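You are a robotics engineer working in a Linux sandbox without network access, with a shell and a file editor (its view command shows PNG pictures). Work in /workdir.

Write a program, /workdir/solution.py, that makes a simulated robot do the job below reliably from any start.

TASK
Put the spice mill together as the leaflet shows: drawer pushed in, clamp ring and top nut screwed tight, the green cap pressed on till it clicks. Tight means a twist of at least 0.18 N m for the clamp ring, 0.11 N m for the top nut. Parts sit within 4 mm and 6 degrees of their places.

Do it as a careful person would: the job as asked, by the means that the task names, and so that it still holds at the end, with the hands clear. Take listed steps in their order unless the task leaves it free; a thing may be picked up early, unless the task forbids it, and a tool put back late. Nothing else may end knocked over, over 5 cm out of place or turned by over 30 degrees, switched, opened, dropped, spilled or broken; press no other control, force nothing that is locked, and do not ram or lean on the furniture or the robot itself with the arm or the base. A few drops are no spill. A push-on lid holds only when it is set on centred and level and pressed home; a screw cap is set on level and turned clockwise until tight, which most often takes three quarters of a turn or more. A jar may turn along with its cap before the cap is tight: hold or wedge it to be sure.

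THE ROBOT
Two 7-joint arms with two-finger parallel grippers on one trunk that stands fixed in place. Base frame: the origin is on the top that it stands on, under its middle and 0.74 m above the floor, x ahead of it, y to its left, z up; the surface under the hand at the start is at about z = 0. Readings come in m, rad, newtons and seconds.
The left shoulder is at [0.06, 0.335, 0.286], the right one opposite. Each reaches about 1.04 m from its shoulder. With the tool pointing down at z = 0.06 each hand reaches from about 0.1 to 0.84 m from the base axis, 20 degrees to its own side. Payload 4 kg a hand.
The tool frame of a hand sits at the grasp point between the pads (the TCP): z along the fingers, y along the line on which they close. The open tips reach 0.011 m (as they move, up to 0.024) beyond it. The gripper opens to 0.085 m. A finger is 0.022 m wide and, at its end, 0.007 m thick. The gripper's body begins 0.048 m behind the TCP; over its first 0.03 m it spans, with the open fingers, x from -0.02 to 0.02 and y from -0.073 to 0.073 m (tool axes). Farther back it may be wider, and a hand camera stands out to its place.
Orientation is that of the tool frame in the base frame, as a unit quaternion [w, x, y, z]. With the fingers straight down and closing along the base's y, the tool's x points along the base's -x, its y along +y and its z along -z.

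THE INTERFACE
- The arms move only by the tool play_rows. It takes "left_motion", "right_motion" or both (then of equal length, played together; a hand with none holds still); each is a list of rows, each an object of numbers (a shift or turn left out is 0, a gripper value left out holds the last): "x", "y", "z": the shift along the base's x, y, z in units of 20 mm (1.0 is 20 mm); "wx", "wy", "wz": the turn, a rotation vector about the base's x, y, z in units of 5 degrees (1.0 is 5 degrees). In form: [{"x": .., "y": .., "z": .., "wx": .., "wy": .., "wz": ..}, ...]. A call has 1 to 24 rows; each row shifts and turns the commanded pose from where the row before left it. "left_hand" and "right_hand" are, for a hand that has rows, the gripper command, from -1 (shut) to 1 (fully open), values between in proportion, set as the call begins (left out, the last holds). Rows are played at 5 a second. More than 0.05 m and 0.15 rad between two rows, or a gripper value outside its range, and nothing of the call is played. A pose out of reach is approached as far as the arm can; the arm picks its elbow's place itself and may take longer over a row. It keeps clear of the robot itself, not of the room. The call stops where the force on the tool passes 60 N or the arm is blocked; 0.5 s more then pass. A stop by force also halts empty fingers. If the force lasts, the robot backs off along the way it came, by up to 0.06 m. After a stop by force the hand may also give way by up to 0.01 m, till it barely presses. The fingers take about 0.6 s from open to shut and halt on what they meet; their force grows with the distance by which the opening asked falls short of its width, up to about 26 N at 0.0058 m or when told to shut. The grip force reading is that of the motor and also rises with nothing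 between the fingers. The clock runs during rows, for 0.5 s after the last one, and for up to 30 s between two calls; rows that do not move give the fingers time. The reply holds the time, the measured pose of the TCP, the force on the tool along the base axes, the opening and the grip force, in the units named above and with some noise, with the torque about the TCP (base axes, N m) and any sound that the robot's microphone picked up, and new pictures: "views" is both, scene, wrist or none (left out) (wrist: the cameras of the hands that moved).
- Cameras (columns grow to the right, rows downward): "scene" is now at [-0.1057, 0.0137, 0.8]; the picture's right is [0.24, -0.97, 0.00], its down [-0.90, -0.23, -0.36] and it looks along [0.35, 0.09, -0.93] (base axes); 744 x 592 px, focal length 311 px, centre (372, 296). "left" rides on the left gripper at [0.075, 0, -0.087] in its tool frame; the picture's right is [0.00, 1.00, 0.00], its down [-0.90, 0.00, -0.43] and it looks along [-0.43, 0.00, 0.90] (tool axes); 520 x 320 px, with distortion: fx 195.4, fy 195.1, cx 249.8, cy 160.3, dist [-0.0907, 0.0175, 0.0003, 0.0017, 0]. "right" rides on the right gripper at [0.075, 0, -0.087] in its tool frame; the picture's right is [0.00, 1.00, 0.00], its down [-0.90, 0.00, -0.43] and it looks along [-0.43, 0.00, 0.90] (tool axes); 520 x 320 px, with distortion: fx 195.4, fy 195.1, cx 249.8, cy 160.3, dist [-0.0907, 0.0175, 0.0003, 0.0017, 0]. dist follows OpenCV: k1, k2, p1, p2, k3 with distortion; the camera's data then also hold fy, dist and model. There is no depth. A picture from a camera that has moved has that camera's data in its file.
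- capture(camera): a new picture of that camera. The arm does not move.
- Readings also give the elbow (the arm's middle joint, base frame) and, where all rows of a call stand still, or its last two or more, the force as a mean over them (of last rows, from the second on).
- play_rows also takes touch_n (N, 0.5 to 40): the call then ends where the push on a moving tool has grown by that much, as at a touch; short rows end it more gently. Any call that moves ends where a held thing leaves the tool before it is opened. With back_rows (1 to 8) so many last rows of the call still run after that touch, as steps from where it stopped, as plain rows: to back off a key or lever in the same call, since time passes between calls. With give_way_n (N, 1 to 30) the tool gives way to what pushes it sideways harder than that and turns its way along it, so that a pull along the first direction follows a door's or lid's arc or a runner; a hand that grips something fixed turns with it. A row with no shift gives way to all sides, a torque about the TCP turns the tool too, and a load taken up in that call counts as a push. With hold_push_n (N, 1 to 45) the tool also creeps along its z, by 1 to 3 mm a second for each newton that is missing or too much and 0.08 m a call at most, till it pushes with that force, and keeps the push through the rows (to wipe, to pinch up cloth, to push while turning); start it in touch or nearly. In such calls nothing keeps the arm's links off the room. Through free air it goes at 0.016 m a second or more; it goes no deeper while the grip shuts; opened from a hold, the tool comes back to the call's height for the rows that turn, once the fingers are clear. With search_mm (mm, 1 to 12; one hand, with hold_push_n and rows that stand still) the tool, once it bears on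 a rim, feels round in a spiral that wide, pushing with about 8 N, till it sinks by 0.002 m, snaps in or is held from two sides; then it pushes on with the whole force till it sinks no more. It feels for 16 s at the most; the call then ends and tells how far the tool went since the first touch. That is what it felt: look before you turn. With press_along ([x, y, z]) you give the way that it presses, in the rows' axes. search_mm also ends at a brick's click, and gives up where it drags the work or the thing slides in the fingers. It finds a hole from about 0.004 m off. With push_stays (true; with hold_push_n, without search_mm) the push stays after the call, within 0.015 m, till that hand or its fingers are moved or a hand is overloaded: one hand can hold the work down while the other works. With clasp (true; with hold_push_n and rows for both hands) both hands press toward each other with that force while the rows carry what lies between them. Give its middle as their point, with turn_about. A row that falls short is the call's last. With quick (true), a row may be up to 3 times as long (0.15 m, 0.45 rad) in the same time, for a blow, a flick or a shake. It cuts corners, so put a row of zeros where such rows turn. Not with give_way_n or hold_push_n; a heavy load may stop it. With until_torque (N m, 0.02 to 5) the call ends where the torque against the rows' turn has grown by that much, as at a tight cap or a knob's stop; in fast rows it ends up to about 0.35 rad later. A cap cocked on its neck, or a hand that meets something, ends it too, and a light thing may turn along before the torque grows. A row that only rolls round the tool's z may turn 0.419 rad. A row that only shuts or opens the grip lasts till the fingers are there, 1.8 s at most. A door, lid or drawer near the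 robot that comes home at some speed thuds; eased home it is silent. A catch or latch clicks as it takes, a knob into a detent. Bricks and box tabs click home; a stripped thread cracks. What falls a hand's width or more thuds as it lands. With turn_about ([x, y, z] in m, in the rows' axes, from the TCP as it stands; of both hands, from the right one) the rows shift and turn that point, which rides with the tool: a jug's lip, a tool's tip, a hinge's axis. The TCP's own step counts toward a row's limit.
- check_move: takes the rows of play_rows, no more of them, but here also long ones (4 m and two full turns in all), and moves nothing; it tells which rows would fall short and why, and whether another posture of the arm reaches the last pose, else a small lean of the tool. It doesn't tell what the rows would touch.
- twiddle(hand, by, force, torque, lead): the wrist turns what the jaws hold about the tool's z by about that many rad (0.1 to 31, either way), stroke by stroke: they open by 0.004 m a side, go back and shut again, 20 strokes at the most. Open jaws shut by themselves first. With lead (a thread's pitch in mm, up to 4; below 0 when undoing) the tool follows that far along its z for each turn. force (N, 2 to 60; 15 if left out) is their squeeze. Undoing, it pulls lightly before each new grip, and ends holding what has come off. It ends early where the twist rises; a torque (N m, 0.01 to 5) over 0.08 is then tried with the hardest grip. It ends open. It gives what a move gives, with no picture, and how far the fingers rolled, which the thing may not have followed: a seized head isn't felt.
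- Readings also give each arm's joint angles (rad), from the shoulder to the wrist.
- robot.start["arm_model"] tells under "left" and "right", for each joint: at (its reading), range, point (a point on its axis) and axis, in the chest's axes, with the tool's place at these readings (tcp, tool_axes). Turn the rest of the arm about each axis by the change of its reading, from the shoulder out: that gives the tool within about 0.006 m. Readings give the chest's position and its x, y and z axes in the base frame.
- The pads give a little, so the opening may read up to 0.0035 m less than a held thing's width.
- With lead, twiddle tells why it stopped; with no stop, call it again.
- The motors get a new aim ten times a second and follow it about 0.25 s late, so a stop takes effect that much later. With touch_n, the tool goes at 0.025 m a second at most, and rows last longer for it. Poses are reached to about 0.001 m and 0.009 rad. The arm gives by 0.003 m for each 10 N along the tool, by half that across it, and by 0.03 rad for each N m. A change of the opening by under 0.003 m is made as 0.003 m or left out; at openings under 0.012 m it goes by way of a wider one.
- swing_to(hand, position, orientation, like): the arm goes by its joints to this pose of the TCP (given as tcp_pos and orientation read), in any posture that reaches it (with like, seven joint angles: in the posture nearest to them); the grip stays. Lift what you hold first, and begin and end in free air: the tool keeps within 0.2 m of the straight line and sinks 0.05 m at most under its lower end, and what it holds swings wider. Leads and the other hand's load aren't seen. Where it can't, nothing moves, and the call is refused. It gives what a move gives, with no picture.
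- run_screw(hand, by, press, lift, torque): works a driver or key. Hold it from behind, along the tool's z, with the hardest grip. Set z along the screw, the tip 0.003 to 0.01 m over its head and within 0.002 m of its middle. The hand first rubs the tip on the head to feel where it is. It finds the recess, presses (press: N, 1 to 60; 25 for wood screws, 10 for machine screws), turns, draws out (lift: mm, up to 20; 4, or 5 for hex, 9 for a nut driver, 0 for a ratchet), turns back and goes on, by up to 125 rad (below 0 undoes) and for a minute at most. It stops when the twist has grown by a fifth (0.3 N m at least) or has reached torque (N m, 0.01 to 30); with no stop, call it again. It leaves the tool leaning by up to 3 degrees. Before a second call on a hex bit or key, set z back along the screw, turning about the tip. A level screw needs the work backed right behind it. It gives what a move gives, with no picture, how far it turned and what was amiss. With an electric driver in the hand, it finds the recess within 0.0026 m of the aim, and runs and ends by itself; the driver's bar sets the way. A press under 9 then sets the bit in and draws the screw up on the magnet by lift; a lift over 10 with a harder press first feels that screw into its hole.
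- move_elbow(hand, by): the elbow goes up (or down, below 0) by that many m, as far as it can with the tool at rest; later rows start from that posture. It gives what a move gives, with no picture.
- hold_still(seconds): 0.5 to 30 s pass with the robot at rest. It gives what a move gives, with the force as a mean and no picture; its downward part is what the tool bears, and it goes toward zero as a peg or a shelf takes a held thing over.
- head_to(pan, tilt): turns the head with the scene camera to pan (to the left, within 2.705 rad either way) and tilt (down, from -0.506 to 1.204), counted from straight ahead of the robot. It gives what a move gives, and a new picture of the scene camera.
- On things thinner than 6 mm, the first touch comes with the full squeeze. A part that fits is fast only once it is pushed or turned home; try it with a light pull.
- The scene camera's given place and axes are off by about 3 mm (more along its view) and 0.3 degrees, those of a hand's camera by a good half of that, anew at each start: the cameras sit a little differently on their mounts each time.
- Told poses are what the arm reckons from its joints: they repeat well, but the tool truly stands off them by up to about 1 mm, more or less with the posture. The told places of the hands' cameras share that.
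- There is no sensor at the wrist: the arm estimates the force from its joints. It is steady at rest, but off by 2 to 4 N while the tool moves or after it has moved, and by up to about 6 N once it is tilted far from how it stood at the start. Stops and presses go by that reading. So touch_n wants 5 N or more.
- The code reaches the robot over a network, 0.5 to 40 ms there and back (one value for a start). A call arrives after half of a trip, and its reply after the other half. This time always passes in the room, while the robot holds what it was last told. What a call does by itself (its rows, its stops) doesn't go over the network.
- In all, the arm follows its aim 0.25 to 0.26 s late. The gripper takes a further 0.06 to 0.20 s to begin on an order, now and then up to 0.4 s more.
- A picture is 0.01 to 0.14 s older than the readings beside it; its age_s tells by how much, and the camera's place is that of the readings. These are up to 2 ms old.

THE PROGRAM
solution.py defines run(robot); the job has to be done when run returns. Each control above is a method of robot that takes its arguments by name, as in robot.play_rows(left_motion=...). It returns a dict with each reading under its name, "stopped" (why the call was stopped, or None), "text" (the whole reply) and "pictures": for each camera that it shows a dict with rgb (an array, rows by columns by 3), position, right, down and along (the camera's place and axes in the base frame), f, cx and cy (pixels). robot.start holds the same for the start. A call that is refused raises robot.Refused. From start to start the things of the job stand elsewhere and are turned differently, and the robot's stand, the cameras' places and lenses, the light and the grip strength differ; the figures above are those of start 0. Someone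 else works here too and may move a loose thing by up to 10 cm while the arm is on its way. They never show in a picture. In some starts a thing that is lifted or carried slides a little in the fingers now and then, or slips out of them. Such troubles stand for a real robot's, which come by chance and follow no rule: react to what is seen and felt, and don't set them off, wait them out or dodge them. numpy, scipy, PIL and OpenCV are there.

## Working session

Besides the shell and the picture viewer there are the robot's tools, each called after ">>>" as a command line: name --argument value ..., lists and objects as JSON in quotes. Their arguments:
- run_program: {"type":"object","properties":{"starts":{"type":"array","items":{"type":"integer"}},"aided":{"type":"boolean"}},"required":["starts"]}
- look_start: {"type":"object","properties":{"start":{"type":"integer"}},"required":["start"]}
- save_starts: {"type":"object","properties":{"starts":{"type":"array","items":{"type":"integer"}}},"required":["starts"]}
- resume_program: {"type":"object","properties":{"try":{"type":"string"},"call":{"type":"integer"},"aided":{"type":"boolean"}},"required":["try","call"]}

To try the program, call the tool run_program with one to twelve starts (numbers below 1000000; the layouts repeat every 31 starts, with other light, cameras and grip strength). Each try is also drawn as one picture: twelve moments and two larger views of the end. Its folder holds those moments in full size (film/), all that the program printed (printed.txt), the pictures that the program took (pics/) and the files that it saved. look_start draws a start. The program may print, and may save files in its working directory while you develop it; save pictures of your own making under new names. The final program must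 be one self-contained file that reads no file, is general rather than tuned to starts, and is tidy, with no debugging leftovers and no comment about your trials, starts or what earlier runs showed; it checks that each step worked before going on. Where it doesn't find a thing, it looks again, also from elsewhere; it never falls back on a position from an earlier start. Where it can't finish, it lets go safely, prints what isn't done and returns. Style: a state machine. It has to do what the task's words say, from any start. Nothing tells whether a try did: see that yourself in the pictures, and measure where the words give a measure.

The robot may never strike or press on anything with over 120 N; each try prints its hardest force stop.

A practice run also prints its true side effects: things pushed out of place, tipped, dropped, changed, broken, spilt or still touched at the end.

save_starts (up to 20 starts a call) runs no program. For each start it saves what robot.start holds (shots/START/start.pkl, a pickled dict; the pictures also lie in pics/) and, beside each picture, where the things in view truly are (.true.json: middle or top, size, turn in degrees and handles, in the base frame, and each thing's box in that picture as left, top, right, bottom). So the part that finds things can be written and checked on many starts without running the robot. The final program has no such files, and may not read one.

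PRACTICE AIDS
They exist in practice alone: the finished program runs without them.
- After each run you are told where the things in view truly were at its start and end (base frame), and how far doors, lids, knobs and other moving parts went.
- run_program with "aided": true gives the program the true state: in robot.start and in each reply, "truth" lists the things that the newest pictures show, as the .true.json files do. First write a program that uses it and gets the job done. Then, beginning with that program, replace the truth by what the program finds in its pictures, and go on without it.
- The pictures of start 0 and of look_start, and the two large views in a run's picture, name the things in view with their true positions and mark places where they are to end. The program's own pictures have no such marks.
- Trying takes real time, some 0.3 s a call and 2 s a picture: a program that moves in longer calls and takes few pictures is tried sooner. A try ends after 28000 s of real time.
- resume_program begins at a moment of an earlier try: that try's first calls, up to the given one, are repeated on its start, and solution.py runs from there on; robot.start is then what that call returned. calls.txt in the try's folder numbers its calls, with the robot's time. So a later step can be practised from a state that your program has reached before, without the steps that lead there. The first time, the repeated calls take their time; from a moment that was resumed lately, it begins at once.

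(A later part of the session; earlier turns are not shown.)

```bash
cd /workdir; cat src/f_*.py
```

```text
# ----------------------------------------------------------------------------
# What stands where, and planning grasps and ways between it
# ----------------------------------------------------------------------------

POST = Shape(Lathe([(0, 0), (62, 0), (62, 420), (0, 420)]))
POST_CORE = Shape(Lathe([(0, 0), (48, 0), (48, 300), (0, 300)]))
MILL_ROOM = Shape(Lathe([(0, -20), (105, -20), (105, 60), (0, 60)]))
DRAWER_ROOM = Shape(Block((-62, 62), (-205, -60), (-20, 60)))
ROLLING_HAND = Shape(Lathe([(0, 0), (38, 0), (38, 36), (57, 36), (57, 70), (68, 70), (68, 94), (96, 94), (96, 138),
                            (60, 138), (60, 340), (0, 340)]))
CRUISE = 0.075
DRAWER_OUT, DRAWER_LEFT = 0.112, 0.03
PITCHES = range(-165, 181, 15)


class Mishap(Exception):
    """A step did not go as it should."""


class World:
    """The board, the leaflet and the parts, as last seen."""

    def __init__(self, rig):
        self.rig = rig
        self.parts = {part.name: part for part in mill_parts()}
        self.box = self.parts['box']
        self.in_holder = self.parts['spindle']
        self.board = Pose()
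        self.clutter = None
        self.reserved = []
        self.fixtures = {'post': (POST, Pose())}
        for hand in rig.hands:
            self.fixtures[hand.name + ' arm'] = (POST, Pose(level(hand.shoulder)))

    def fitted(self):
        return [part for part in self.parts.values() if part.fitted]

    def note(self, part, pose, before=None):
        """Records where a loose part lies; of poses that look alike, the upright one or that nearest to `before`."""
        if part is self.box and before:
            pose = pose @ Pose(R=about(EZ, 90 * round(wrap(before.yaw - pose.yaw) / 90)))
        if part.reversible and pose.tilt > 90:
            pose = pose.turned(about(pose.R[:, 0], 180), pose(part.shape.middle))
        part.pose = pose
        if part is self.in_holder:
            self.fixtures['holder'] = (HOLDER, pose)

    def move_mill(self, pose):
        """Records a new pose of the box, with all that is on it."""
        change = pose @ self.box.pose.inv
        for part in self.fitted():
            part.pose = change @ part.pose
        self.box.pose = pose

    def turn_crank(self, degrees):
        """Records a turn of the crank, with the knob and the cap on it."""
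        hub = self.parts['crank'].pose.p
        for part in self.fitted():
            if part.name == 'crank' or part.seat[0]:
                part.pose = part.pose.turned(about(EZ, degrees), hub)

    def mill_top(self):
        return max([BOARD_TOP] + [part.pose(part.shape.points)[:, 2].max() for part in self.fitted()])

    def seat(self, part):
        """A part's place on the mill; over the lid it goes by the lid's bore or the crank's pin as they were seen."""
        seat = self.box.pose @ Pose(np.array(part.seat) * MM)
        lid, crank = self.parts['lid'], self.parts['crank']
        if part.seat[0] and crank.fitted:
            seat.p[:2] = crank.pose(PIN)[:2]
        elif part.seat[2] > lid.seat[2] and lid.fitted:
            seat.p[:2] = lid.pose.p[:2]
        return seat

    def inside_board(self, points):
        """How far these points lie inside the board's outline."""
        return (BOARD.high[:2] - np.abs(self.board.inv(points)[..., :2])).min(-1)

    def outward(self, point):
        """The way out over the board's nearest edge."""
        local = self.board.inv(point)[:2]
        axis = np.argmin(BOARD.high[:2] - np.abs(local))
        return self.board.R[:, axis] * np.sign(local[axis])

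    def ground(self, points, margin=0.0):
        return np.where(self.inside_board(points) > -margin, BOARD_TOP, 0.0)

    def standing(self, without=()):
        held = [hand.load.part for hand in self.rig.hands if hand.load]
        return [(part.shape, part.pose) for part in self.parts.values()
                if part.pose and part not in without and part not in held]

    def obstacles(self, hand=None, without=()):
        things = self.standing(without) + list(self.fixtures.values()) + [(self.clutter, Pose())] * bool(self.clutter)
        if hand:
            other = self.rig.other(hand)
            things.append((gripper(other.opening), other.pose))
        return things

    def silhouettes(self, without=None):
        """The points of each known thing that cannot be the one looked for."""
        fixtures = [thing for name, thing in self.fixtures.items() if name != 'holder' or without is not self.in_holder]
        return [pose((POST_CORE if shape is POST else shape).points) for shape, pose in self.standing([without]) + fixtures]

    def room(self, shape, pose, things, most=0.02):
        """The gap between a shape and the nearest of these things, as far as it is under `most`."""
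        return min([most] + [gap_between(shape, pose, *thing, most) for thing in things])

    def headroom(self, shape, pose):
        points = pose(shape.points)
        return float((points[:, 2] - self.ground(points, 2 * MM)).min())

    def way_room(self, hand, way, opening, alone=False):
        """The least gap round a hand and its load on a way; `alone` leaves the other hand out."""
        things = self.obstacles(None if alone else hand)
        bodies = [(gripper(opening), Pose())] + ([(hand.load.part.shape, hand.load.hold)] if hand.load else [])
        return min(min(self.room(shape, tool @ hold, things), self.headroom(shape, tool @ hold))
                   for tool in way for shape, hold in bodies)

    def route(self, hand, goal, opening):
        """The lowest way to the goal that keeps clear of everything, or None."""
        start = hand.aim
        bodies = [(gripper(opening), Pose())] + ([(hand.load.part.shape, hand.load.hold)] if hand.load else [])
        wanted = min(0.015, 0.7 * self.way_room(hand, [start, goal], opening))
        floor = max(start.p[2], goal.p[2]) if length(goal.p - start.p) < 0.1 else max(
            tool.p[2] + CRUISE - (tool @ hold)(shape.points)[:, 2].min()
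            for tool in (start, goal) for shape, hold in bodies)
        ways = []
        for height in [min(floor, start.p[2], goal.p[2])] * (length(goal.p - start.p) < 0.1) + [
                floor + 0.04 * k for k in range(10)]:
            up, over = (tool.shifted(EZ * max(0.0, height - tool.p[2])) for tool in (start, goal))
            way = hand.across(up, over)
            if up.p[2] > start.p[2] + MM:
                way = hand.straight(start, up) + [up] + way
            if over.p[2] > goal.p[2] + MM:
                way = way + [over] + hand.straight(over, goal)
            halves = [Pose((a.p + b.p) / 2, b.R) for a, b in zip([start] + way, way)]
            if self.way_room(hand, way + halves, opening) >= wanted:
                ways.append((max(hand.strain(tool, roll=False) for tool in way), len(ways), way))
                if ways[-1][0] < 1:
                    break
        return min(ways)[2] if ways else None

    def free_spots(self, part, count):
        """Flat places within easy reach of both hands where there is most room around a part."""
        spots = np.array([self.board([x, y, 0]) for x in np.arange(-0.26, 0.13, 0.02)
                          for y in np.arange(-0.4, 0.41, 0.02)])
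        spots[:, 2] = self.ground(spots)
        spread = np.linalg.norm(level(part.shape.points - part.shape.middle), axis=1).max()
        spots = spots[np.abs(self.inside_board(spots)) > spread + 0.01]
        room = np.full(len(spots), 0.07 + spread)
        for shape, pose in self.obstacles(without=[part]) + self.reserved:
            outline = pose(shape.points[::3])[:, :2]
            room = np.minimum(room, np.linalg.norm(spots[:, None, :2] - outline, axis=2).min(1))
            room[shape.distance(pose.inv(spots + 5 * MM * EZ)) < 0] = 0
        awkward = np.array([sum(max(0, hand.strain(Pose(spot + 0.02 * EZ, frame(-EZ, EX)), roll=False) - 0.5)
                                for hand in self.rig.hands) for spot in spots])
        spots, room, awkward = (values[room > spread + 6 * MM] for values in (spots, room, awkward))
        merit = room - 0.02 * np.minimum(awkward, 3) + 2 * spots[:, 2] - 0.03 * np.linalg.norm(spots - part.middle, axis=1)
        chosen = []
        for spot in spots[np.argsort(-merit)]:
            if len(chosen) < count and all(length(spot - other) > 0.05 for other in chosen):
                chosen.append(spot)
        return chosen


@dataclass(eq=False)
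class Grasp:
    """A way to hold a part: `hold` is the part's pose in the tool's frame."""
    part: Part
    handle: Handle
    hand: Hand
    hold: Pose
    pitch: float
    opening: float = WIDEST

    @property
    def width(self):
        return self.handle.width * MM

    @property
    def held(self):
        """Whether the fingers stand as far apart as the handle is wide."""
        return max(1.5 * MM, self.width - 4 * MM) < self.hand.opening < self.width + 2.5 * MM

    def tool(self, pose):
        """The tool's pose when the part has this one."""
        return pose @ self.hold.inv


def tool_axes(part, handle, pitches):
    """Orientations of the tool, in the part's frame, that close across a handle."""
    first = bearing(part.pose.R.T @ np.cross(EZ, part.pose.z)) if part.pose.tilt > 3 else 0
    for side in first + np.arange(0, 360, 15) if handle.wall is None else (handle.wall, handle.wall + 180):
        closing = heading(side)
        for pitch in pitches:
            z = about(closing, pitch) @ -EZ
            R = np.column_stack([np.cross(closing, z), closing, z])
            if abs((part.pose.R @ closing)[2]) < 0.45 and angle(part.pose.R @ z, -EZ) < 68:
                yield R, pitch


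def holds(handle, R, pitch):
    """Poses of the part in a tool so turned, the firmest first."""
    tip = tip_reach(handle.width * MM)
    if pitch == 0:
        return [Pose(handle.point(handle.low + rise) - R[:, 2] * tip, R).inv for rise in (0, 1.5, 3)]
    line = np.array([handle.point(h) for h in np.linspace(handle.low - 1, handle.high, 12)])
    options = []
    for height, depth, aside in itertools.product(np.linspace(handle.low + 2, handle.high - 2, 4),
                                                  (2, 4, 7), (0, -4, 4, -7, 7)):
        hold = Pose(handle.point(height) - R @ [aside * MM, 0, tip - depth * MM], R).inv
        inside = hold(line)
        cover = np.clip(np.minimum(11 * MM - np.abs(inside[:, 0]), tip - inside[:, 2]), 0, 3 * MM).mean()
        options.append((-cover + 0.01 * MM * abs(aside), len(options), hold))
    return [hold for cover, _, hold in sorted(options) if cover < -1.2 * MM]


class Planner:
    """Chooses the hand and the grasp for taking a part from where it is to one of several poses."""

    APPROACH = 0.045

    def __init__(self, world):
        self.world = world

    def ease(self, hand, tool):
        """The cost of reaching for this pose; infinite where the arm cannot."""
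        strain = max(hand.strain(tool), hand.strain(tool.shifted(-self.APPROACH * tool.z)))
        return strain + length(level(tool.p - hand.shoulder)) if strain < 1 else np.inf

    def pads_clear(self, grasp, pose):
        tip, half = tip_reach(grasp.width), grasp.width / 2
        corners = grasp.tool(pose)(list(itertools.product(
            (-0.011, 0.011), (-half - 0.01, -half, half, half + 0.01), (tip, tip - 0.03))))
        return (corners[:, 2] - self.world.ground(corners, 2 * MM)).min() > 0.6 * MM

    def room(self, grasp, pose):
        """The least gap round the open hand on its way in to a part with this pose."""
        world, tool, shape = self.world, grasp.tool(pose), gripper(grasp.opening)
        if world.headroom(shape, tool) < 0 or gap_between(shape, tool, grasp.part.shape, pose, MM) < 0:
            return -1.0
        things = world.obstacles(without=[grasp.part])
        return min(world.room(shape, tool.shifted(-back * tool.z), things) for back in (0, 0.02, self.APPROACH))

    def options(self, part, handles, pitches, hands):
        found = []
        for handle in handles:
            for R, pitch in tool_axes(part, handle, pitches):
                poses = holds(handle, R, pitch)
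                for hand in hands if poses else ():
                    tool = part.pose @ poses[0].inv
                    cost = self.ease(hand, tool) + angle(tool.z, -EZ) / 60
                    if np.isfinite(cost):
                        found.append((cost, [Grasp(part, handle, hand, hold, pitch) for hold in poses]))
        return sorted(found, key=lambda option: option[0])

    def choose(self, part, handles, pitches, goals=None, hands=None, dislike=None):
        """The best grasp and where it takes the part; `goals(grasp)` lists the poses that would do."""
        best = (np.inf, None, None)
        for cost, grasps in self.options(part, handles, pitches, hands or self.world.rig.hands):
            if cost >= best[0]:
                break
            cost += dislike(grasps[0]) if dislike else 0
            grasps = [grasp for grasp in grasps if self.pads_clear(grasp, part.pose)]
            if cost >= best[0] or not grasps:
                continue
            cost += self.crowding(grasps[0], part.pose)
            if goals is None:
                best = min(best, (cost, grasps[0], None), key=lambda option: option[0])
                continue
            ends = [(cost + extra + self.ease(grasps[0].hand, grasps[0].tool(goal)), goal)
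                    for extra, goal in goals(grasps[0])] if cost < best[0] else []
            for total, goal in sorted(ends, key=lambda end: end[0])[:6]:
                grasp = next((grasp for grasp in grasps if self.pads_clear(grasp, goal)), None)
                if grasp and total < best[0]:
                    grasp.opening = grasps[0].opening
                    total += self.tightness(self.room(grasp, goal)) + (
                        0 if grasp is grasps[0] else self.tightness(self.room(grasp, part.pose)))
                    best = min(best, (total, grasp, goal), key=lambda option: option[0])
        return best[1:]

    def crowding(self, grasp, pose):
        """Sets how wide the hand opens for a grasp, and gives the cost of the things around it."""
        costs = []
        for spare, cost in ((14 * MM, 0), (7 * MM, 0.4)):
            grasp.opening = min(WIDEST, grasp.width + spare)
            costs.append((cost + self.tightness(self.room(grasp, pose)), grasp.opening))
            if costs[-1][0] < 0.4:
                break
        cost, grasp.opening = min(costs)
        return cost

    @staticmethod
    def tightness(room):
        return np.inf if room < 1.5 * MM else 2 * max(0.0, 1 - room / 0.012) ** 2

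    def easiest(self, grasp, goals):
        """Of these poses with their costs, the best one for setting down what is held."""
        costs = [(cost + self.ease(grasp.hand, grasp.tool(goal)), goal) for cost, goal in goals]
        return next((goal for cost, goal in sorted(costs, key=lambda option: option[0])
                     if np.isfinite(cost) and self.room(grasp, goal) > -MM), None)

    def stagings(self, part):
        """For any grasp, poses of a part on free spots: upright, or else on its side."""
        shape, box, tilt = part.shape, self.world.box, part.pose.tilt
        spots = self.world.free_spots(part, 5)

        def goals(grasp):
            stances = [(0, np.eye(3))] if tilt < 115 else []
            if tilt > 60:
                stances.append((3 * len(stances), about(grasp.hold.R[1], -90 * np.sign(grasp.pitch))))
            found = []
            for cost, R in stances:
                lean = angle(R @ grasp.hold.R[2], -EZ)
                foot = level(R @ shape.middle) + EZ * (shape.points @ R[2]).min()
                for (rank, spot), yaw in itertools.product(enumerate(spots), range(0, 360, 30) if lean < 68 else ()):
                    askew = abs(wrap(yaw - box.pose.yaw)) / 90 if part.name == 'drawer' else 0
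                    found.append((cost + lean / 60 + 0.1 * rank + askew, Pose(spot, about(EZ, yaw)) @ Pose(-foot, R)))
            return found

        return goals

    def site(self):
        """Where to build the mill, and the parts that have to be cleared from there."""
        world, box = self.world, self.world.box
        drawer = world.parts['drawer']
        sites = [(0.6, Pose(world.board([x, y, BOARD_TOP]), about(EZ, yaw)))
                 for x in np.arange(-0.07, 0.071, 0.02) for y in np.arange(-0.34, 0.341, 0.02)
                 for yaw in range(0, 360, 15) if abs(world.board([x, y, 0])[1]) < 0.16]
        if box.pose.tilt < 1 and world.inside_board(box.pose(BOX.solids[0].corners)).min() > -0.01:
            sites.append((0, box.pose))
        loose = [part for part in world.parts.values() if part is not box and part.pose]
        outlines = [(part, part.pose(part.shape.points[::4])) for part in loose]
        outlines += [(None, pose(shape.points[::4])) for shape, pose in world.obstacles(without=world.parts.values())]
        outlines = [(part, points[points[:, 2] < 0.15]) for part, points in outlines]
        ranked = []
        for cost, site in sites:
            cost += 3 * length(level(site.p) - [0.32, 0, 0]) + length(site.p - box.pose.p)
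            blockers = []
            for part, points in outlines:
                local = level(site.inv(points))
                gap = np.hypot(local[:, 0], local[:, 1]).min() - MILL_ROOM.high[0]
                if part is not drawer:
                    gap = min(gap, DRAWER_ROOM.distance(local).min())
                cost += 0.3 * np.clip(1 - gap / 0.04, 0, 1)
                if gap < 0:
                    cost += np.inf if part is None else 1
                    blockers.append(part)
            ranked.append((cost, len(ranked), site, blockers))
        for cost, _, site, blockers in sorted(ranked):
            if np.isfinite(cost) and self.workable(site):
                return site, blockers
        raise Mishap('there is no place to build the mill')

    def workable(self, site):
        """Whether both hands can work over a box standing here, and the left or right one at its drawer."""
        hands, drawer = self.world.rig.hands, self.world.parts['drawer']
        if any(hand.strain(Pose(site(height * EZ), frame(-EZ, EX)), roll=False) > 0.4
               for hand in hands for height in (0.08, 0.3)):
            return False
        front = drawer.handles[0].point(10) + np.array(drawer.seat) * MM
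        hand = min(hands, key=lambda hand: length(hand.shoulder - drawer.middle))
        tools = [[site @ Pose(front - out * EY, frame(-EZ, side * EX)) for out in (DRAWER_OUT, 0)] for side in (1, -1)]
        return all(hand.strain(tool, roll=False) < 0.6 for tool in tools[0]) and all(
            self.world.room(gripper(0.02), pair[0], self.world.fixtures.values()) > 0.015 for pair in tools)

    def spin(self, grasp):
        """The turn of a round part on its seat that leaves the hand at ease, its camera toward the mill's axis."""
        seat = self.world.seat(grasp.part)
        inward = level(self.world.box.pose.p - seat.p)

        def cost(R):
            tool = grasp.tool(Pose(seat.p, R))
            facing = angle(tool.R[:, 0], inward) / 90 if grasp.part.seat[0] else 0
            return grasp.hand.strain(tool) + abs(grasp.hand.roll(tool)) / 150 + facing

        return min((about(EZ, a) for a in range(0, 360, 15)), key=cost)

    def drawer_push(self, out):
        """The hand and the pose in which its shut fingers stand before the drawer's knob, that far out."""
        tools = [self.world.box.pose @ Pose([0, -0.094 - out, 0.022 + tip_reach(0)], frame(-EZ, side * EX))
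                 for side in (1, -1)]
        return min(itertools.product(self.world.rig.hands, tools), key=lambda option: self.ease(*option))

    def crank_way(self, degrees):
        """The hand and the poses in which its fingers, either side of the knob, lead the crank round so far."""
        world, knob = self.world, self.world.parts['knob']
        crank, handle = world.parts['crank'], knob.handles[0]
        hub = world.seat(crank).p
        height = world.seat(knob).p[2] - hub[2] + handle.low * MM + tip_reach(handle.width * MM)
        yaws = crank.pose.yaw + np.linspace(0, degrees, int(abs(degrees) / 5) + 2)
        ways = [[Pose(hub, about(EZ, yaw)) @ Pose(PIN + height * EZ, frame(-EZ, side * EX)) for yaw in yaws]
                for side in (1, -1)]
        cost, hand, way = min(((max(self.ease(hand, tool) for tool in way), hand, way)
                               for hand in world.rig.hands for way in ways), key=lambda option: option[0])
        return (hand, way) if np.isfinite(cost) or abs(degrees) < 20 else self.crank_way(degrees / 2)

    def crank_stop(self, hand):
        """A pose in which the shut fingers stand in the crank's way, clear of the hand that turns the nut."""
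        world, crank = self.world, self.world.parts['crank']
        axis = world.seat(crank).p + 7 * MM * EZ
        tip, shape = tip_reach(0), gripper(0)
        options = []
        for ahead, slope, skew, roll in itertools.product(range(35, 326, 15), (10, 20, 30, 40), (0, 30, -30),
                                                          (0, 45, -45, 90, -90)):
            side = crank.pose.yaw - ahead
            z = -heading(side + skew) * np.cos(np.radians(slope)) - EZ * np.sin(np.radians(slope))
            p = axis + PIN[0] * heading(side) - (tip - 10 * MM) * z
            tool = Pose(p, frame(z, EZ) @ about(EZ, roll))
            strain = max(hand.strain(tool.shifted(-back * z)) for back in (0, self.APPROACH))
            options.append((strain + abs(skew) / 100 + abs(roll) / 300 + ahead / 1000, len(options), strain, tool))
        things = world.obstacles() + [(ROLLING_HAND, world.seat(world.parts['top nut']))]
        for _, _, strain, tool in sorted(options):
            if strain < 1 and min(world.room(shape, tool.shifted(-back * tool.z), things)
                                  for back in (0, self.APPROACH)) > 0.009:
                return tool
        raise Mishap('the %s hand cannot reach the crank' % hand.name)
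```

```bash
cd /workdir; cat src/g_*.py src/h_*.py
```

```text
# ----------------------------------------------------------------------------
# Finding things in pictures
# ----------------------------------------------------------------------------

LEAFLET_LEAN = 28.7
FAINT, CLEAR, PLAIN = 0.14, 0.23, 0.4
PART_SEEN, MILL_SEEN = 0.3, 0.42


def find_board(view):
    poses = [Pose([0.33, 0, 0], about(EZ, yaw)) for yaw in np.arange(-6, 6.1, 1.0)]
    return find_shape(BOARD, view, poses, grid(5, 120, 300, 0), freedom((10, 10, 0.1), (0.01, 0.01, 1)))


def find_leaflet(view, board):
    pose = board @ Pose([BOARD.high[0], 0, 0], about(EY, LEAFLET_LEAN))
    return find_shape(LEAFLET, view, [pose], grid(4, 40, 320, 0), freedom((10, 10, 3), (0.3, 2, 2)))


def board_white(views, board):
    """The board's colour as one camera shows it."""
    spots = board(grid(10, 120, 400, 0) + BOARD_TOP * EZ)
    samples = np.vstack([view.lookup(view.rgb, uv)[view.shows(uv)] for view in views for uv in [view.pixels(spots)]])
    return np.median(samples[samples.min(1) >= np.median(samples.min(1))], axis=0)


def floor_cells(centre, reach, step):
    xs, ys = (np.arange(-r, r, step) for r in reach)
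    return np.stack(np.meshgrid(xs, ys, 0.0, indexing='ij'), -1)[:, :, 0] + level(centre)


def find_clutter(world, views):
    """Large things beside the board that do not look like the table, as one low shape."""
    step = 6
    cells = floor_cells(world.board.p, (0.2, 0.72), step * MM)
    beside = world.inside_board(cells) < -0.004
    odd, seen = np.zeros((2, *beside.shape))
    others = world.silhouettes()
    for view in views:
        uv = view.pixels(cells + 0.01 * EZ)
        shown = view.masked(others).shows(uv) & beside & (unit(view.camera.p - cells)[..., 2] > 0.55)
        tone = np.log(view.lookup(view.rgb, uv) + 8)
        chroma = tone[..., :2] - tone[..., 1:]
        odd += shown & (np.linalg.norm(chroma - np.median(chroma[shown], axis=0), axis=2) > 0.12)
        seen += shown
    solid = ndimage.binary_fill_holes(ndimage.binary_closing(odd > 0.6 * seen, iterations=1))
    solid = ndimage.binary_opening(solid, ndimage.iterate_structure(ndimage.generate_binary_structure(2, 1), 4))
    blocks = []
    for row, line in zip(cells[::2] / MM, solid[::2]):
        for run, in ndimage.find_objects(ndimage.label(line)[0]):
            blocks.append(Block(row[0, 0] + [-step, step], row[[run.start, run.stop - 1], 1] + [-step, step], (0, 30)))
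    return Shape(*blocks) if blocks else None


class Search:
    """The search for one loose part in some pictures, however it lies."""

    CELL = 3 * MM

    def __init__(self, world, part, views):
        self.world, self.part = world, part
        others = world.silhouettes(without=part)
        self.views = [view.masked(others) for view in views]
        self.shape, self.colour = part.shape, part.colour
        if part is world.in_holder:
            self.shape, self.colour = SPINDLE_IN_HOLDER, None
        self.size = self.shape.high - self.shape.low
        self.foot = np.ptp(self.shape.points[self.shape.points[:, 2] < 12 * MM * (not part.round) + MM], axis=0).max()
        rim = world.board(BOARD.creases(MM)[0])
        heaps = [block.corners for block in world.clutter.solids] if world.clutter else []
        self.telling = {view: view.likeness(self.colour) * (view.clear & ~view.covered(heaps))
                        * (1 - view.nearness(view.pixels(rim))) for view in self.views}

    def likely_spots(self, centre, reach, count):
        """Places near the centre where edges of the part's colour run all ways, the likeliest first."""
        cells = floor_cells(centre, reach, self.CELL)
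        slender = self.shape is SPINDLE_IN_HOLDER
        heights = np.array([0.15, 0.7, 0.95]) * self.size[2] if slender else [0.6 * self.size[2]]
        spread = (0.15 if slender else 0.3) * max(self.size[:2]) / self.CELL
        merit = 1.0
        for height in heights:
            total, weight = 0.0, 0.3
            for view in self.views:
                edges = view.directions * self.telling[view][..., None]
                edges = np.dstack([edges, np.linalg.norm(edges, axis=2)]).astype(np.float32)
                uv = view.pixels(cells + (BOARD_TOP / 2 + height) * EZ)
                seen = view.shows(uv) * np.clip((unit(view.camera.p - cells)[..., 2] - 0.45) / 0.3, 0, 1)
                edges = cv2.GaussianBlur(view.sample(cv2.GaussianBlur(edges, (0, 0), 1), uv), (0, 0), spread)
                total = total + seen * (edges[..., 2] - (0 if slender else 0.8) * np.linalg.norm(edges[..., :2], axis=2))
                weight = weight + seen
            merit = merit * cv2.GaussianBlur(total / weight, (0, 0), 1) ** (1 / len(heights))
        peaks = (merit == ndimage.maximum_filter(merit, int(3 * spread) | 1)) & (merit > 0.2 * merit.max())
        return cells[peaks][np.argsort(-merit[peaks])[:count]]

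    def resting(self, R, spot, ground):
        return Pose(level(spot - R @ self.shape.middle) + EZ * (ground - (self.shape.points @ R[2]).min()), R)

    def rests(self, spot, tumbled):
        """Poses in which the part may lie with its middle over a spot: flat, on the board's edge, or tumbled."""
        world, part = self.world, self.part
        period = 90 if part is world.box else 360
        count = round(period / min(20.0, np.degrees(7 * MM / self.shape.radius)))
        turns = [about(EZ, period * k / count) for k in range(count)]
        grounds = {world.ground(spot, side * (4 * MM + self.foot / 4)).item() for side in (-1, 1)}
        if tumbled:
            return [self.resting(R @ about(EX, tilt), spot, ground) for tilt in part.tumbles for ground in grounds
                    for R in (turns[:1] if part.round and tilt == 180 else turns)]
        upright = turns[:1] if part.round else turns
        poses = [self.resting(R, spot, ground) for R in upright for ground in grounds]
        if -self.shape.radius < world.inside_board(spot) < self.shape.radius / 2:
            steepest = min(40.0, np.degrees(2 * BOARD_TOP / self.foot))
            poses += [self.resting(about(np.cross(EZ, world.outward(spot)), share * steepest) @ R, spot, 0.0)
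                      for R in upright for share in ((0.5, 0.75, 1) if part.round else (0.6,))]
        return poses

    def settle(self, guess, views):
        """Fits the part from a guess; one that is all but flat on the ground is fitted as flat."""
        least = min(12.0, np.degrees(0.4 * BOARD_TOP / self.foot))
        pose = guess
        if abs(wrap(guess.tilt, 180)) > least:
            by_edge = abs(self.world.inside_board(guess(self.shape.middle))) < self.shape.radius
            prior = freedom(3, 8) if by_edge else freedom((3, 3, 1), (2, 2, 12))
            pose = fit_shape(self.shape, guess, views, prior).pose
        if abs(wrap(pose.tilt, 180)) > least:
            return pose
        R = swung(pose.z, EZ * np.sign(pose.z[2])) @ pose.R
        middle = pose(self.shape.middle)
        flat = self.resting(R, middle, self.world.ground(middle, 0.15 * self.foot).item())
        return fit_shape(self.shape, flat, views, freedom((4, 4, 0.3), (0.05, 0.05, 0.1 if self.part.round else 4))).pose

    def plausibility(self, pose):
        """Parts mostly stand flat, and they neither hover nor sink into the board."""
        points = pose(self.shape.points)
        sunk = np.minimum(BOARD_TOP - points[:, 2], self.world.inside_board(points)).max()
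        astray = max(0.0, sunk - 2 * MM, self.world.headroom(self.shape, pose) - 2 * MM)
        return (1 if pose.tilt < 1 else 0.95) / (1 + (astray / (4 * MM)) ** 2)

    def right_way_up(self, pose, view):
        """For a part with one open end: whether the end in sight has the dark hole that it should, from 0.5 to 1."""
        facing = unit(view.camera.p - pose.p) @ pose.z
        if self.shape not in (NUT, CAP) or abs(facing) < 0.4:
            return 1.0
        height = self.size[2] * (facing > 0) * EZ
        middle, rim = (np.log(view.lookup(view.rgb, view.pixels(pose(
            [height + radius * heading(a) for a in range(0, 360, 30)]))).mean(1) + 8) for radius in (MM, 5.5 * MM))
        hole = np.clip((np.median(rim) - np.quantile(middle, 0.25) - 0.2) / 0.3, 0, 1)
        return 1 - 0.5 * abs(hole - (facing < 0))

    def sight(self, view, pose):
        """The share of the part that is in a picture and not behind anything."""
        points = pose(self.shape.points[::3])
        return view.shows(view.pixels(points)).mean()

    def quality(self, pose, views):
        """How well a pose fits: the part's edges have to be in the pictures, and the pictures' edges on the part."""
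        shown, wanted, explained, present = 0.0, 1e-9, 0.0, 1e-9
        for view in views:
            points, tangents = view.edges(self.shape, pose, 1.2)
            if len(points) < 8:
                continue
            uv, normals = view.normals(pose(points), tangents @ pose.R.T)
            body = np.zeros(view.clear.shape, np.uint8)
            cv2.fillConvexPoly(body, cv2.convexHull(np.round(uv).astype(np.int32)), 1)
            weight = 1 - 0.6 * view.lookup(cv2.erode(body, np.ones((3, 3), np.uint8)), uv)
            agreement = view.agreement(uv, normals) * view.lookup(view.likeness(self.colour), uv)
            shown += weight @ agreement * self.right_way_up(pose, view)
            wanted += weight.sum() + 8
            region = cv2.dilate(body, np.ones((9, 9), np.uint8)) > 0
            strength = (view.directions[region] ** 2).sum(1) * self.telling[view][region]
            explained += strength @ view.nearness(uv)[region]
            present += strength.sum()
        whole = max(self.sight(view, pose) for view in views)
        return max(shown, 0) / wanted * explained / present * min(1, whole + 0.1) ** 1.5 * self.plausibility(pose)

    def fit_near(self, spot, tumbled, again=2):
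        """The best fit of the part near a spot."""
        shape = self.shape
        upright = self.resting(np.eye(3), spot, BOARD_TOP / 2)
        sight = [self.sight(view, upright) ** 3 / length(view.camera.p - spot) ** 2 for view in self.views]
        views = [self.views[k] for k in np.argsort(sight)[::-1][:3] if sight[k] >= 0.3 * max(sight)]
        poses = self.rests(spot, tumbled)
        broad = (2 * shape.radius if tumbled else length(self.size[:2])) / MM
        reach = max(4 + broad / 4, 0.4 * broad - 8)
        shifts = grid(np.clip(broad / 30, 1.5, 3.5), reach, reach, 0)
        scores = np.array([sweep(shape, views[:2], pose, shifts, self.colour) for pose in poses])
        fits = [self.settle(poses[k].shifted(shifts[np.argmax(scores[k])]), views) for k in np.argsort(-scores.max(1))[:6]]
        best = max((Fit(pose, self.quality(pose, views)) for pose in fits), key=lambda fit: fit.support)
        middle = level(best.pose(shape.middle))
        if again and length(middle - spot) > 0.12 * broad * MM:
            return max(best, self.fit_near(middle, tumbled, again - 1), key=lambda fit: fit.support)
        return best

    def best(self, spots):
        """The best fit of the part near any of these spots."""
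        best = Fit(None)
        small = self.shape.radius < 0.035
        for tumbled in (False, True)[:1 + (bool(self.part.tumbles) and self.shape is self.part.shape)]:
            for spot in spots:
                if small or best.support < (FAINT if tumbled else CLEAR):
                    fit = self.fit_near(level(spot), tumbled)
                    best = max(best, fit, key=lambda fit: fit.support)
        return best

    def anywhere(self, centre, reach):
        return self.best(self.likely_spots(centre, reach, 6))


def plate_signs(view, pose):
    """For each quarter turn of a box so posed, how clearly the brass plate of its front shows; None if out of sight."""
    tone = np.log(view.rgb + 8)
    signs = []
    for quarter in range(4):
        side = pose @ Pose(R=about(EZ, 90 * quarter))
        strips = [side(grid(1, 6, 0, 2) * [2, 1, 1] + np.array([x, -60, 59]) * MM) for x in (0, -38, 38)]
        if unit(view.camera.p - strips[0][0]) @ -side.R[:, 1] < 0.35 or not all(
                (view.shows(view.pixels(strip)) & view.unscreened(strip)).mean() > 0.8 for strip in strips):
            signs.append(None)
            continue
        brass = [np.median(view.lookup(tone, view.pixels(strip)) @ [-1, 2, -1]) for strip in strips]
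        signs.append(brass[0] - max(brass[1:]))
    return signs


# ----------------------------------------------------------------------------
# Moving the hands
# ----------------------------------------------------------------------------


def expect_no_stop(stopped):
    if stopped:
        raise Mishap(stopped)


class Mover:
    """Takes the hands from place to place."""

    def __init__(self, robot):
        self.rig = Rig(robot)
        self.world = World(self.rig)
        self.planner = Planner(self.world)

    def park(self, hand):
        rest = Pose(level(hand.shoulder) + 0.36 * heading(70 * hand.side) + 0.33 * EZ, frame(-EZ, -hand.side * EY))
        if length(hand.aim.p - rest.p) > 0.02:
            self.travel(hand, rest, alone=False)

    def travel(self, hand, goal, opening=None, alone=True):
        """Takes a hand to the goal by a free way, with the other one parked unless it is needed where it is."""
        if alone:
            self.park(self.rig.other(hand))
        way = self.world.route(hand, goal, max(hand.opening, opening or 0))
        if way is None:
            raise Mishap('there is no free way for the %s hand' % hand.name)
        stopped = self.rig.play({hand: way}, {hand: opening})
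        roomy = self.world.way_room(hand, [hand.pose, goal], hand.opening) >= 0.02
        if not (roomy and stopped == OUT_OF_REACH and length(goal.p - hand.pose.p) < 0.06):
            expect_no_stop(stopped)
        if roomy and (abs(hand.joints[2]) > 0.5 or not hand.sure):
            expect_no_stop(self.rig.swing(hand, goal))
        if length(hand.pose.p - goal.p) > 4 * MM:
            expect_no_stop(self.rig.grip(hand, opening))
        if length(hand.pose.p - goal.p) > 4 * MM or length(turn_between(hand.pose.R, goal.R)) > 0.04:
            hand.aim, hand.sure = hand.pose, False
            raise Mishap('the %s hand fell short of its goal' % hand.name)

    def slide(self, hand, goal, opening=None, stride=0.015):
        expect_no_stop(self.rig.move(hand, goal, opening, stride))

    def advance(self, hand, goal, force=10, stride=0.005):
        """Goes straight to the goal or till something is touched; gives how far short it ended."""
        way = unit(goal.p - hand.aim.p)
        expect_no_stop(self.rig.touch(hand, goal, force, stride))
        return float((goal.p - hand.pose.p) @ way)

    def back_off(self, hand, opening, distance=Planner.APPROACH):
        """Opens the fingers and draws them back along themselves."""
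        expect_no_stop(self.rig.grip(hand, opening))
        self.slide(hand, hand.aim.shifted(-distance * hand.aim.z))
```

```bash
cd /workdir; cat src/i_*.py src/k_*.py
```

```text
# ----------------------------------------------------------------------------
# Looking for things
# ----------------------------------------------------------------------------

SEARCH_ORDER = ('box', 'hopper', 'lid', 'drawer', 'crank', 'thrust washer', 'cap', 'clamp ring', 'top nut', 'spindle',
                'burr ring', 'lock collar', 'knob')
LEANS = [-EZ] + [about(heading(a), 25) @ -EZ for a in range(0, 360, 45)]
SCANS = ((0.32, 0.0), (0.34, 0.05), (0.32, -0.04))


class Scout(Mover):
    """Keeps the world up to date with the cameras."""

    def __init__(self, robot):
        super().__init__(robot)
        self.scans = itertools.cycle(SCANS)

    def look(self, hand, subject=None):
        return self.screened(self.rig.look(hand), subject)

    def screened(self, view, subject):
        """Tells a picture which things may stand in front of its subject."""
        view.screens = self.world.standing(without=[subject]) + [
            (hand.load.part.shape, hand.pose @ hand.load.hold)
            for hand in self.rig.hands if hand.load and hand.load.part is not subject]
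        return view

    def look_at(self, subject, point=None, radius=None, wanted=EZ, unlike=None):
        """A picture of a ball round a point (by default the subject), from near the wanted side."""
        point = subject.middle if point is None else point
        hands = [hand for hand in self.rig.hands if hand.load] or self.rig.hands
        hand, tool = self.viewpoint(hands, subject, point, radius or subject.shape.radius, wanted, unlike)
        self.travel(hand, tool)
        return self.look(hand, subject)

    def viewpoint(self, hands, subject, point, radius, wanted, unlike):
        """The hand and its pose for a close look that is out of its own shadow and, if given, `unlike` another."""
        world = self.world
        distance = max(0.175, 0.1 + 1.6 * radius)
        options = []
        for hand, z in itertools.product(hands, LEANS):
            unrolled = hand.unrolled(point - 0.1 * z, z)
            for roll, aside in itertools.product(range(-90, 91, 30), (0, -0.45, 0.45)):
                R = unrolled @ about(EZ, roll)
                sight = R @ [radius - 0.12 * distance, -aside * distance, -distance]
                tool = Pose(point + sight - R @ MOUNT.p, R)
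                strain = hand.strain(tool)
                if strain < 0.85 and (unlike is None or angle(sight, unlike.camera.p - point) > 23):
                    cost = (strain + length(level(point - hand.shoulder)) + angle(sight, wanted) / 40 + angle(z, -EZ) / 80
                            + abs(aside) / 2 + length(turn_between(hand.aim.R, R)) / 8)
                    options.append((cost, len(options), hand, tool))
        things = world.obstacles(without=[subject] + world.fitted() * subject.fitted)
        outline = point + radius * np.array([0.8 * heading(a) for a in range(0, 360, 30)] + [0 * EZ])
        best = (np.inf, None, None)
        for cost, _, hand, tool in sorted(options):
            if cost < best[0] and world.way_room(hand, [tool], WIDEST, alone=True) >= 0.02:
                eye = tool(MOUNT.p)
                behind = eye + (outline - eye) * (eye[2] - world.ground(point)) / (eye[2] - point[2])
                cost += 3 * np.any([shape.hides(pose.inv(behind), pose.inv(eye)) for shape, pose in things], axis=0).mean()
                best = min(best, (cost, hand, tool), key=lambda option: option[0])
        if best[1] is None:
            raise Mishap('no camera gets a view of the ' + subject.name)
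        return best[1:]

    # ---- the whole table ----

    def find_room(self):
        """Finds the board and the leaflet behind it with the head's camera."""
        for pan in (0, 25, -25):
            view = self.rig.overview(pan)
            board = find_board(view)
            leaflet = find_leaflet(view, board.pose)
            if min(board.support, leaflet.support) > 0.3:
                self.world.board = board.pose
                self.world.fixtures['leaflet'] = (LEAFLET, leaflet.pose)
                return
        raise Mishap('the board and the leaflet are not to be seen')

    def scan(self):
        """Pictures of the board and its surroundings from above, each time from other places."""
        world, views = self.world, []
        ahead, offset = next(self.scans)
        for hand in self.rig.hands:
            own = []
            for out in np.linspace(0.465, 0.025, 5) + offset:
                tool = Pose([ahead, world.board.p[1] + hand.side * out, 0.2], frame(-EZ, -hand.side * EY))
                while world.way_room(hand, [tool], WIDEST, alone=True) < 0.02:
                    tool = tool.shifted(0.03 * EZ)
                self.travel(hand, tool, WIDEST)
                own.append(self.rig.look(hand))
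            hand.white = board_white(own, world.board)
            for view in own:
                view.white = hand.white
            views += own
        return views

    def survey(self, least=FAINT):
        """Finds all loose parts anew; scans a second time if one is missing."""
        world, views = self.world, []
        if world.box.fitted:
            self.find_mill()
        for _ in range(2):
            views += self.scan()
            if not world.box.fitted:
                prior = freedom((10, 10, 0.1), (0.01, 0.01, 1))
                world.board = fit_shape(BOARD, world.board, views, prior, (8, 5, 3, 2, 1.2)).pose
            loose = {world.parts[name]: world.parts[name].pose for name in SEARCH_ORDER if not world.parts[name].fitted}
            for part in loose:
                part.pose = None
            for part, before in loose.items():
                fit = Search(world, part, views).anywhere(world.board.p, (0.27, 0.53))
                if fit.support >= (FAINT if before else least):
                    world.note(part, fit.pose, before)
                if part is world.box and world.clutter is None:
                    world.clutter = find_clutter(world, views)
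            if all(part.pose for part in loose):
                return

    # ---- single things ----

    def inspect(self, part):
        """Finds from close by how a loose part lies; where it is gone, looks round for it."""
        world = self.world
        if part.pose is None:
            raise Mishap('the %s is not to be seen' % part.name)
        for _ in range(3):
            views = [self.look_at(part)]
            fit = Search(world, part, views).best([part.middle])
            by_edge = abs(world.inside_board(part.middle)) < part.shape.radius
            if fit.support >= FAINT and (fit.support < PLAIN or by_edge or max(fit.pose.tilt, part.pose.tilt) > 1):
                world.note(part, fit.pose, part.pose)
                slant = level(part.pose.z) * np.sign(part.pose.z @ (level(world.rig.middle) - part.middle))
                views.append(self.look_at(part, wanted=EZ + 0.8 * slant, unlike=views[0]))
                fit = Search(world, part, views).best([part.middle])
            if fit.support < CLEAR:
                around = Search(world, part, [self.look_at(part, radius=0.13)]).anywhere(part.middle, (0.14, 0.14))
                moved = length(around.pose(part.shape.middle) - part.middle) > 0.01 if around.pose else False
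                if moved and around.support > max(FAINT, fit.support):
                    world.note(part, around.pose, part.pose)
                    continue
            if fit.support < FAINT:
                break
            world.note(part, fit.pose, part.pose)
            return
        part.pose = None
        raise Mishap('the %s is not where it was seen' % part.name)

    def find_front(self):
        """Turns the box's frame so that its front is the side with the brass plate."""
        box = self.world.box
        sides = [box.pose @ Pose(R=about(EZ, 90 * quarter)) for quarter in range(4)]
        signs = [[] for _ in sides]
        for side, seen in sorted(zip(sides, signs), key=lambda pair: -pair[0].R[0, 1]):
            if not seen and max(itertools.chain([0], *signs)) < 0.12:
                view = self.look_at(box, side([0, -0.06, 0.05]), 0.05, wanted=EZ - side.R[:, 1])
                pose = fit_shape(BOX, box.pose, [view], freedom(2, 0.5)).pose
                for found, sign in zip(signs, plate_signs(view, pose)):
                    found += [] if sign is None else [sign]
        box.pose = sides[np.argmax([max(found, default=0.06) for found in signs])]

    def calibrate(self, hand):
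        """Finds where the hand's camera truly sits, from views of the box with the wrist rolled."""
        box = self.world.box
        above = box.pose([0, 0, 0.15])
        rows, found = [], []
        for roll in (-110, 0, 110):
            self.travel(hand, Pose(above, hand.unrolled(above, -EZ) @ about(EZ, roll)), WIDEST)
            view = self.look(hand, box)
            fit = fit_shape(BOX, box.pose, [view], freedom(10, (0.2, 0.2, 5)), (6, 4, 3, 2, 1.2, 0.8))
            if fit.support < MILL_SEEN:
                raise Mishap('the box is not where it was put')
            rows.append(np.hstack([np.eye(3)[:, :2], -view.tool.R]))
            found.append(fit.pose.p - BOARD_TOP * EZ)
        rows, found = np.vstack(rows), np.concatenate(found)
        solution = np.linalg.lstsq(rows, found, rcond=None)[0]
        if np.abs(rows @ solution - found).max() > 1.2 * MM:
            raise Mishap('the views of the box do not agree')
        hand.mount = hand.mount.shifted(solution[2:])
        box.pose = Pose([*solution[:2], BOARD_TOP], about(EZ, fit.pose.yaw))

    def see_mill(self, view):
        """Finds the box with all that is on it in a picture, near its last place or else farther off."""
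        world, box = self.world, self.world.box
        before = box.pose

        def near(step, reach, degrees):
            poses = [box.pose @ Pose(R=about(EZ, a)) for a in np.arange(-degrees, degrees + 1, step)]
            fit = find_shape(BOX, self.screened(view, box), poses, grid(step, reach, reach, 0),
                             freedom((5, 5, 0.3), (0.1, 0.1, 3)))
            world.move_mill(fit.pose)
            return fit.support >= MILL_SEEN and fit.samples >= 40

        if near(2, 16, 6):
            return True
        world.move_mill(before)
        near(4, 112, 44)
        if near(2, 8, 4):
            return True
        world.move_mill(before)
        return False

    def find_mill(self):
        box, view = self.world.box, None
        for radius in (0.1, 0.16, 0.16):
            view = self.look_at(box, box.pose(0.1 * EZ), radius, unlike=view)
            if self.see_mill(view):
                return view
        raise Mishap('the mill is not to be seen')

    def see_fitted(self, view, part, poses, shifts, prior, shape=None):
        """Finds a part on the mill, among these poses and shifts."""
        fit = find_shape(shape or part.shape, self.screened(view, part), poses, shifts, prior)
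        seen = fit.support >= PART_SEEN and fit.samples >= 15
        if seen:
            part.pose = fit.pose
        return seen

    def see_crank(self, view):
        """Finds which way the crank points; the knob and the cap, once on, go along with it."""
        world, crank = self.world, self.world.parts['crank']
        riders = [part for part in world.fitted() if part.seat[0]]
        for part in riders:
            part.pose = None
        shape = CRANK_WITH_KNOB if riders else CRANK
        poses = [Pose(world.seat(crank).p, about(EZ, a)) for a in range(0, 360, 2)]
        seen = self.see_fitted(view, crank, poses, grid(1.5, 3, 3, 0), freedom((2, 2, 0.3), (0.7, 0.7, 3)), shape)
        for part in riders:
            part.pose = world.seat(part)
        return seen

    def see_seated(self, view, part):
        """Whether a picture shows a part on its seat."""
        if part.name == 'crank':
            return self.see_crank(view)
        if part.name == 'drawer':
            seat = self.world.seat(part)
            shifts = (grid(1, 0, 20, 0) - 0.018 * EY) @ seat.R.T
            return self.see_fitted(view, part, [seat], shifts, freedom((1.5, 3, 1), (0.5, 0.5, 1.5), seat.R))
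        return self.see_fitted(view, part, [part.pose], grid(1.5, 1.5, 1.5, 0), freedom((2, 2, 0.3), 0.2))


# ----------------------------------------------------------------------------
# The job
# ----------------------------------------------------------------------------

MOST_MISHAPS_IN_A_STATE, MOST_MISHAPS = 5, 14


class State(Enum):
    SURVEY = 'find the parts'
    BOX = 'stand the box ready'
    DRAWER = 'put the drawer in'
    PUSH_DRAWER = 'push the drawer home'
    BURR_RING = 'put the burr ring in'
    CLAMP_RING = 'set the clamp ring on'
    TIGHTEN_CLAMP_RING = 'screw the clamp ring tight'
    SPINDLE = 'put the spindle in'
    HOPPER = 'put the hopper on'
    LID = 'put the lid on'
    THRUST_WASHER = 'put the thrust washer on'
    CRANK = 'put the crank on'
    LOCK_COLLAR = 'put the lock collar on'
    TOP_NUT = 'set the top nut on'
    TIGHTEN_TOP_NUT = 'screw the top nut tight'
    KNOB = 'put the knob on'
    CAP = 'press the cap on'
    TURN_CRANK = 'turn the crank to its place'
    CHECK = 'check the finished mill'
    RECOVER = 'recover'
    DONE = 'done'
    FAILED = 'failed'


class Job(Fitter):
    """The state machine. A state that meets a mishap leads to RECOVER, which goes back to the first open step."""

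    def __init__(self, robot):
        super().__init__(robot)
        self.errors = (Mishap, robot.Refused)
        self.steps = {
            State.SURVEY: self.find_everything,
            State.BOX: self.place_box,
            State.DRAWER: self.insert_drawer,
            State.PUSH_DRAWER: self.push_drawer,
            State.BURR_RING: lambda: self.fit(self.part_of(State.BURR_RING), entry=16, rest=8),
            State.CLAMP_RING: lambda: self.put_on(self.part_of(State.CLAMP_RING), entry=12, rest=THREAD_TRAVEL),
            State.TIGHTEN_CLAMP_RING: lambda: self.tighten(self.part_of(State.CLAMP_RING), lead=2, torque=0.28),
            State.SPINDLE: lambda: self.fit(self.part_of(State.SPINDLE), entry=36, slack=6),
            State.HOPPER: lambda: self.fit(self.part_of(State.HOPPER), entry=105),
            State.LID: lambda: self.fit(self.part_of(State.LID), entry=60),
            State.THRUST_WASHER: lambda: self.fit(self.part_of(State.THRUST_WASHER), entry=36, slack=5),
            State.CRANK: lambda: self.fit(self.part_of(State.CRANK), entry=27, slack=7, twist=32),
            State.LOCK_COLLAR: lambda: self.fit(self.part_of(State.LOCK_COLLAR), entry=16, slack=8),
            State.TOP_NUT: lambda: self.put_on(self.part_of(State.TOP_NUT), entry=12, rest=THREAD_TRAVEL),
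            State.TIGHTEN_TOP_NUT: lambda: self.tighten(self.part_of(State.TOP_NUT), lead=1, torque=0.17),
            State.KNOB: lambda: self.fit(self.part_of(State.KNOB), entry=36, slack=20),
            State.CAP: lambda: self.press_on(self.part_of(State.CAP), entry=10),
            State.TURN_CRANK: self.turn_crank,
            State.CHECK: self.check,
        }
        self.open = list(self.steps)
        self.mishaps = dict.fromkeys(State, 0)

    def part_of(self, state):
        """The part that a state puts on, if any."""
        return self.world.parts.get(state.name.lower().replace('_', ' '))

    def find_everything(self):
        for hand in self.rig.hands:
            self.park(hand)
        self.find_room()
        self.survey()

    def check(self):
        if self.drawer_gap() > 3.5 * MM:
            self.doubts.append('the drawer has not stayed shut')
        self.withdraw()

    def recover(self):
        """Frees the hands, reopens the steps of parts that are not on the mill, and finds the loose parts again."""
        self.withdraw()
        undone = [state for state in self.steps if self.part_of(state) and not self.part_of(state).fitted]
        self.open = [state for state in self.steps if state in self.open or state in undone]
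        if State.SURVEY not in self.open:
            self.survey()

    def next_state(self, state):
        """Does what a state asks for and gives the state that follows."""
        try:
            if state is State.RECOVER:
                self.recover()
            else:
                self.steps[state]()
                self.open.remove(state)
            return self.open[0] if self.open else State.DONE
        except self.errors as error:
            print('Mishap (%s): %s' % (state.value, error))
            self.mishaps[state] += 1
            spent = self.mishaps[state] >= MOST_MISHAPS_IN_A_STATE or sum(self.mishaps.values()) >= MOST_MISHAPS
            return State.FAILED if spent else State.RECOVER

    def give_up(self):
        try:
            self.withdraw()
        except self.errors as error:
            print('The hands could not be cleared: %s' % error)
        print('Not done: ' + '; '.join(state.value for state in self.open))

    def run(self):
        state = State.SURVEY
        while state not in (State.DONE, State.FAILED):
            state = self.next_state(state)
        if state is State.FAILED:
            self.give_up()
        else:
            print('The mill is put together.')
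        for doubt in self.doubts:
            print('Unsure: ' + doubt)


def run(robot):
    Job(robot).run()
```

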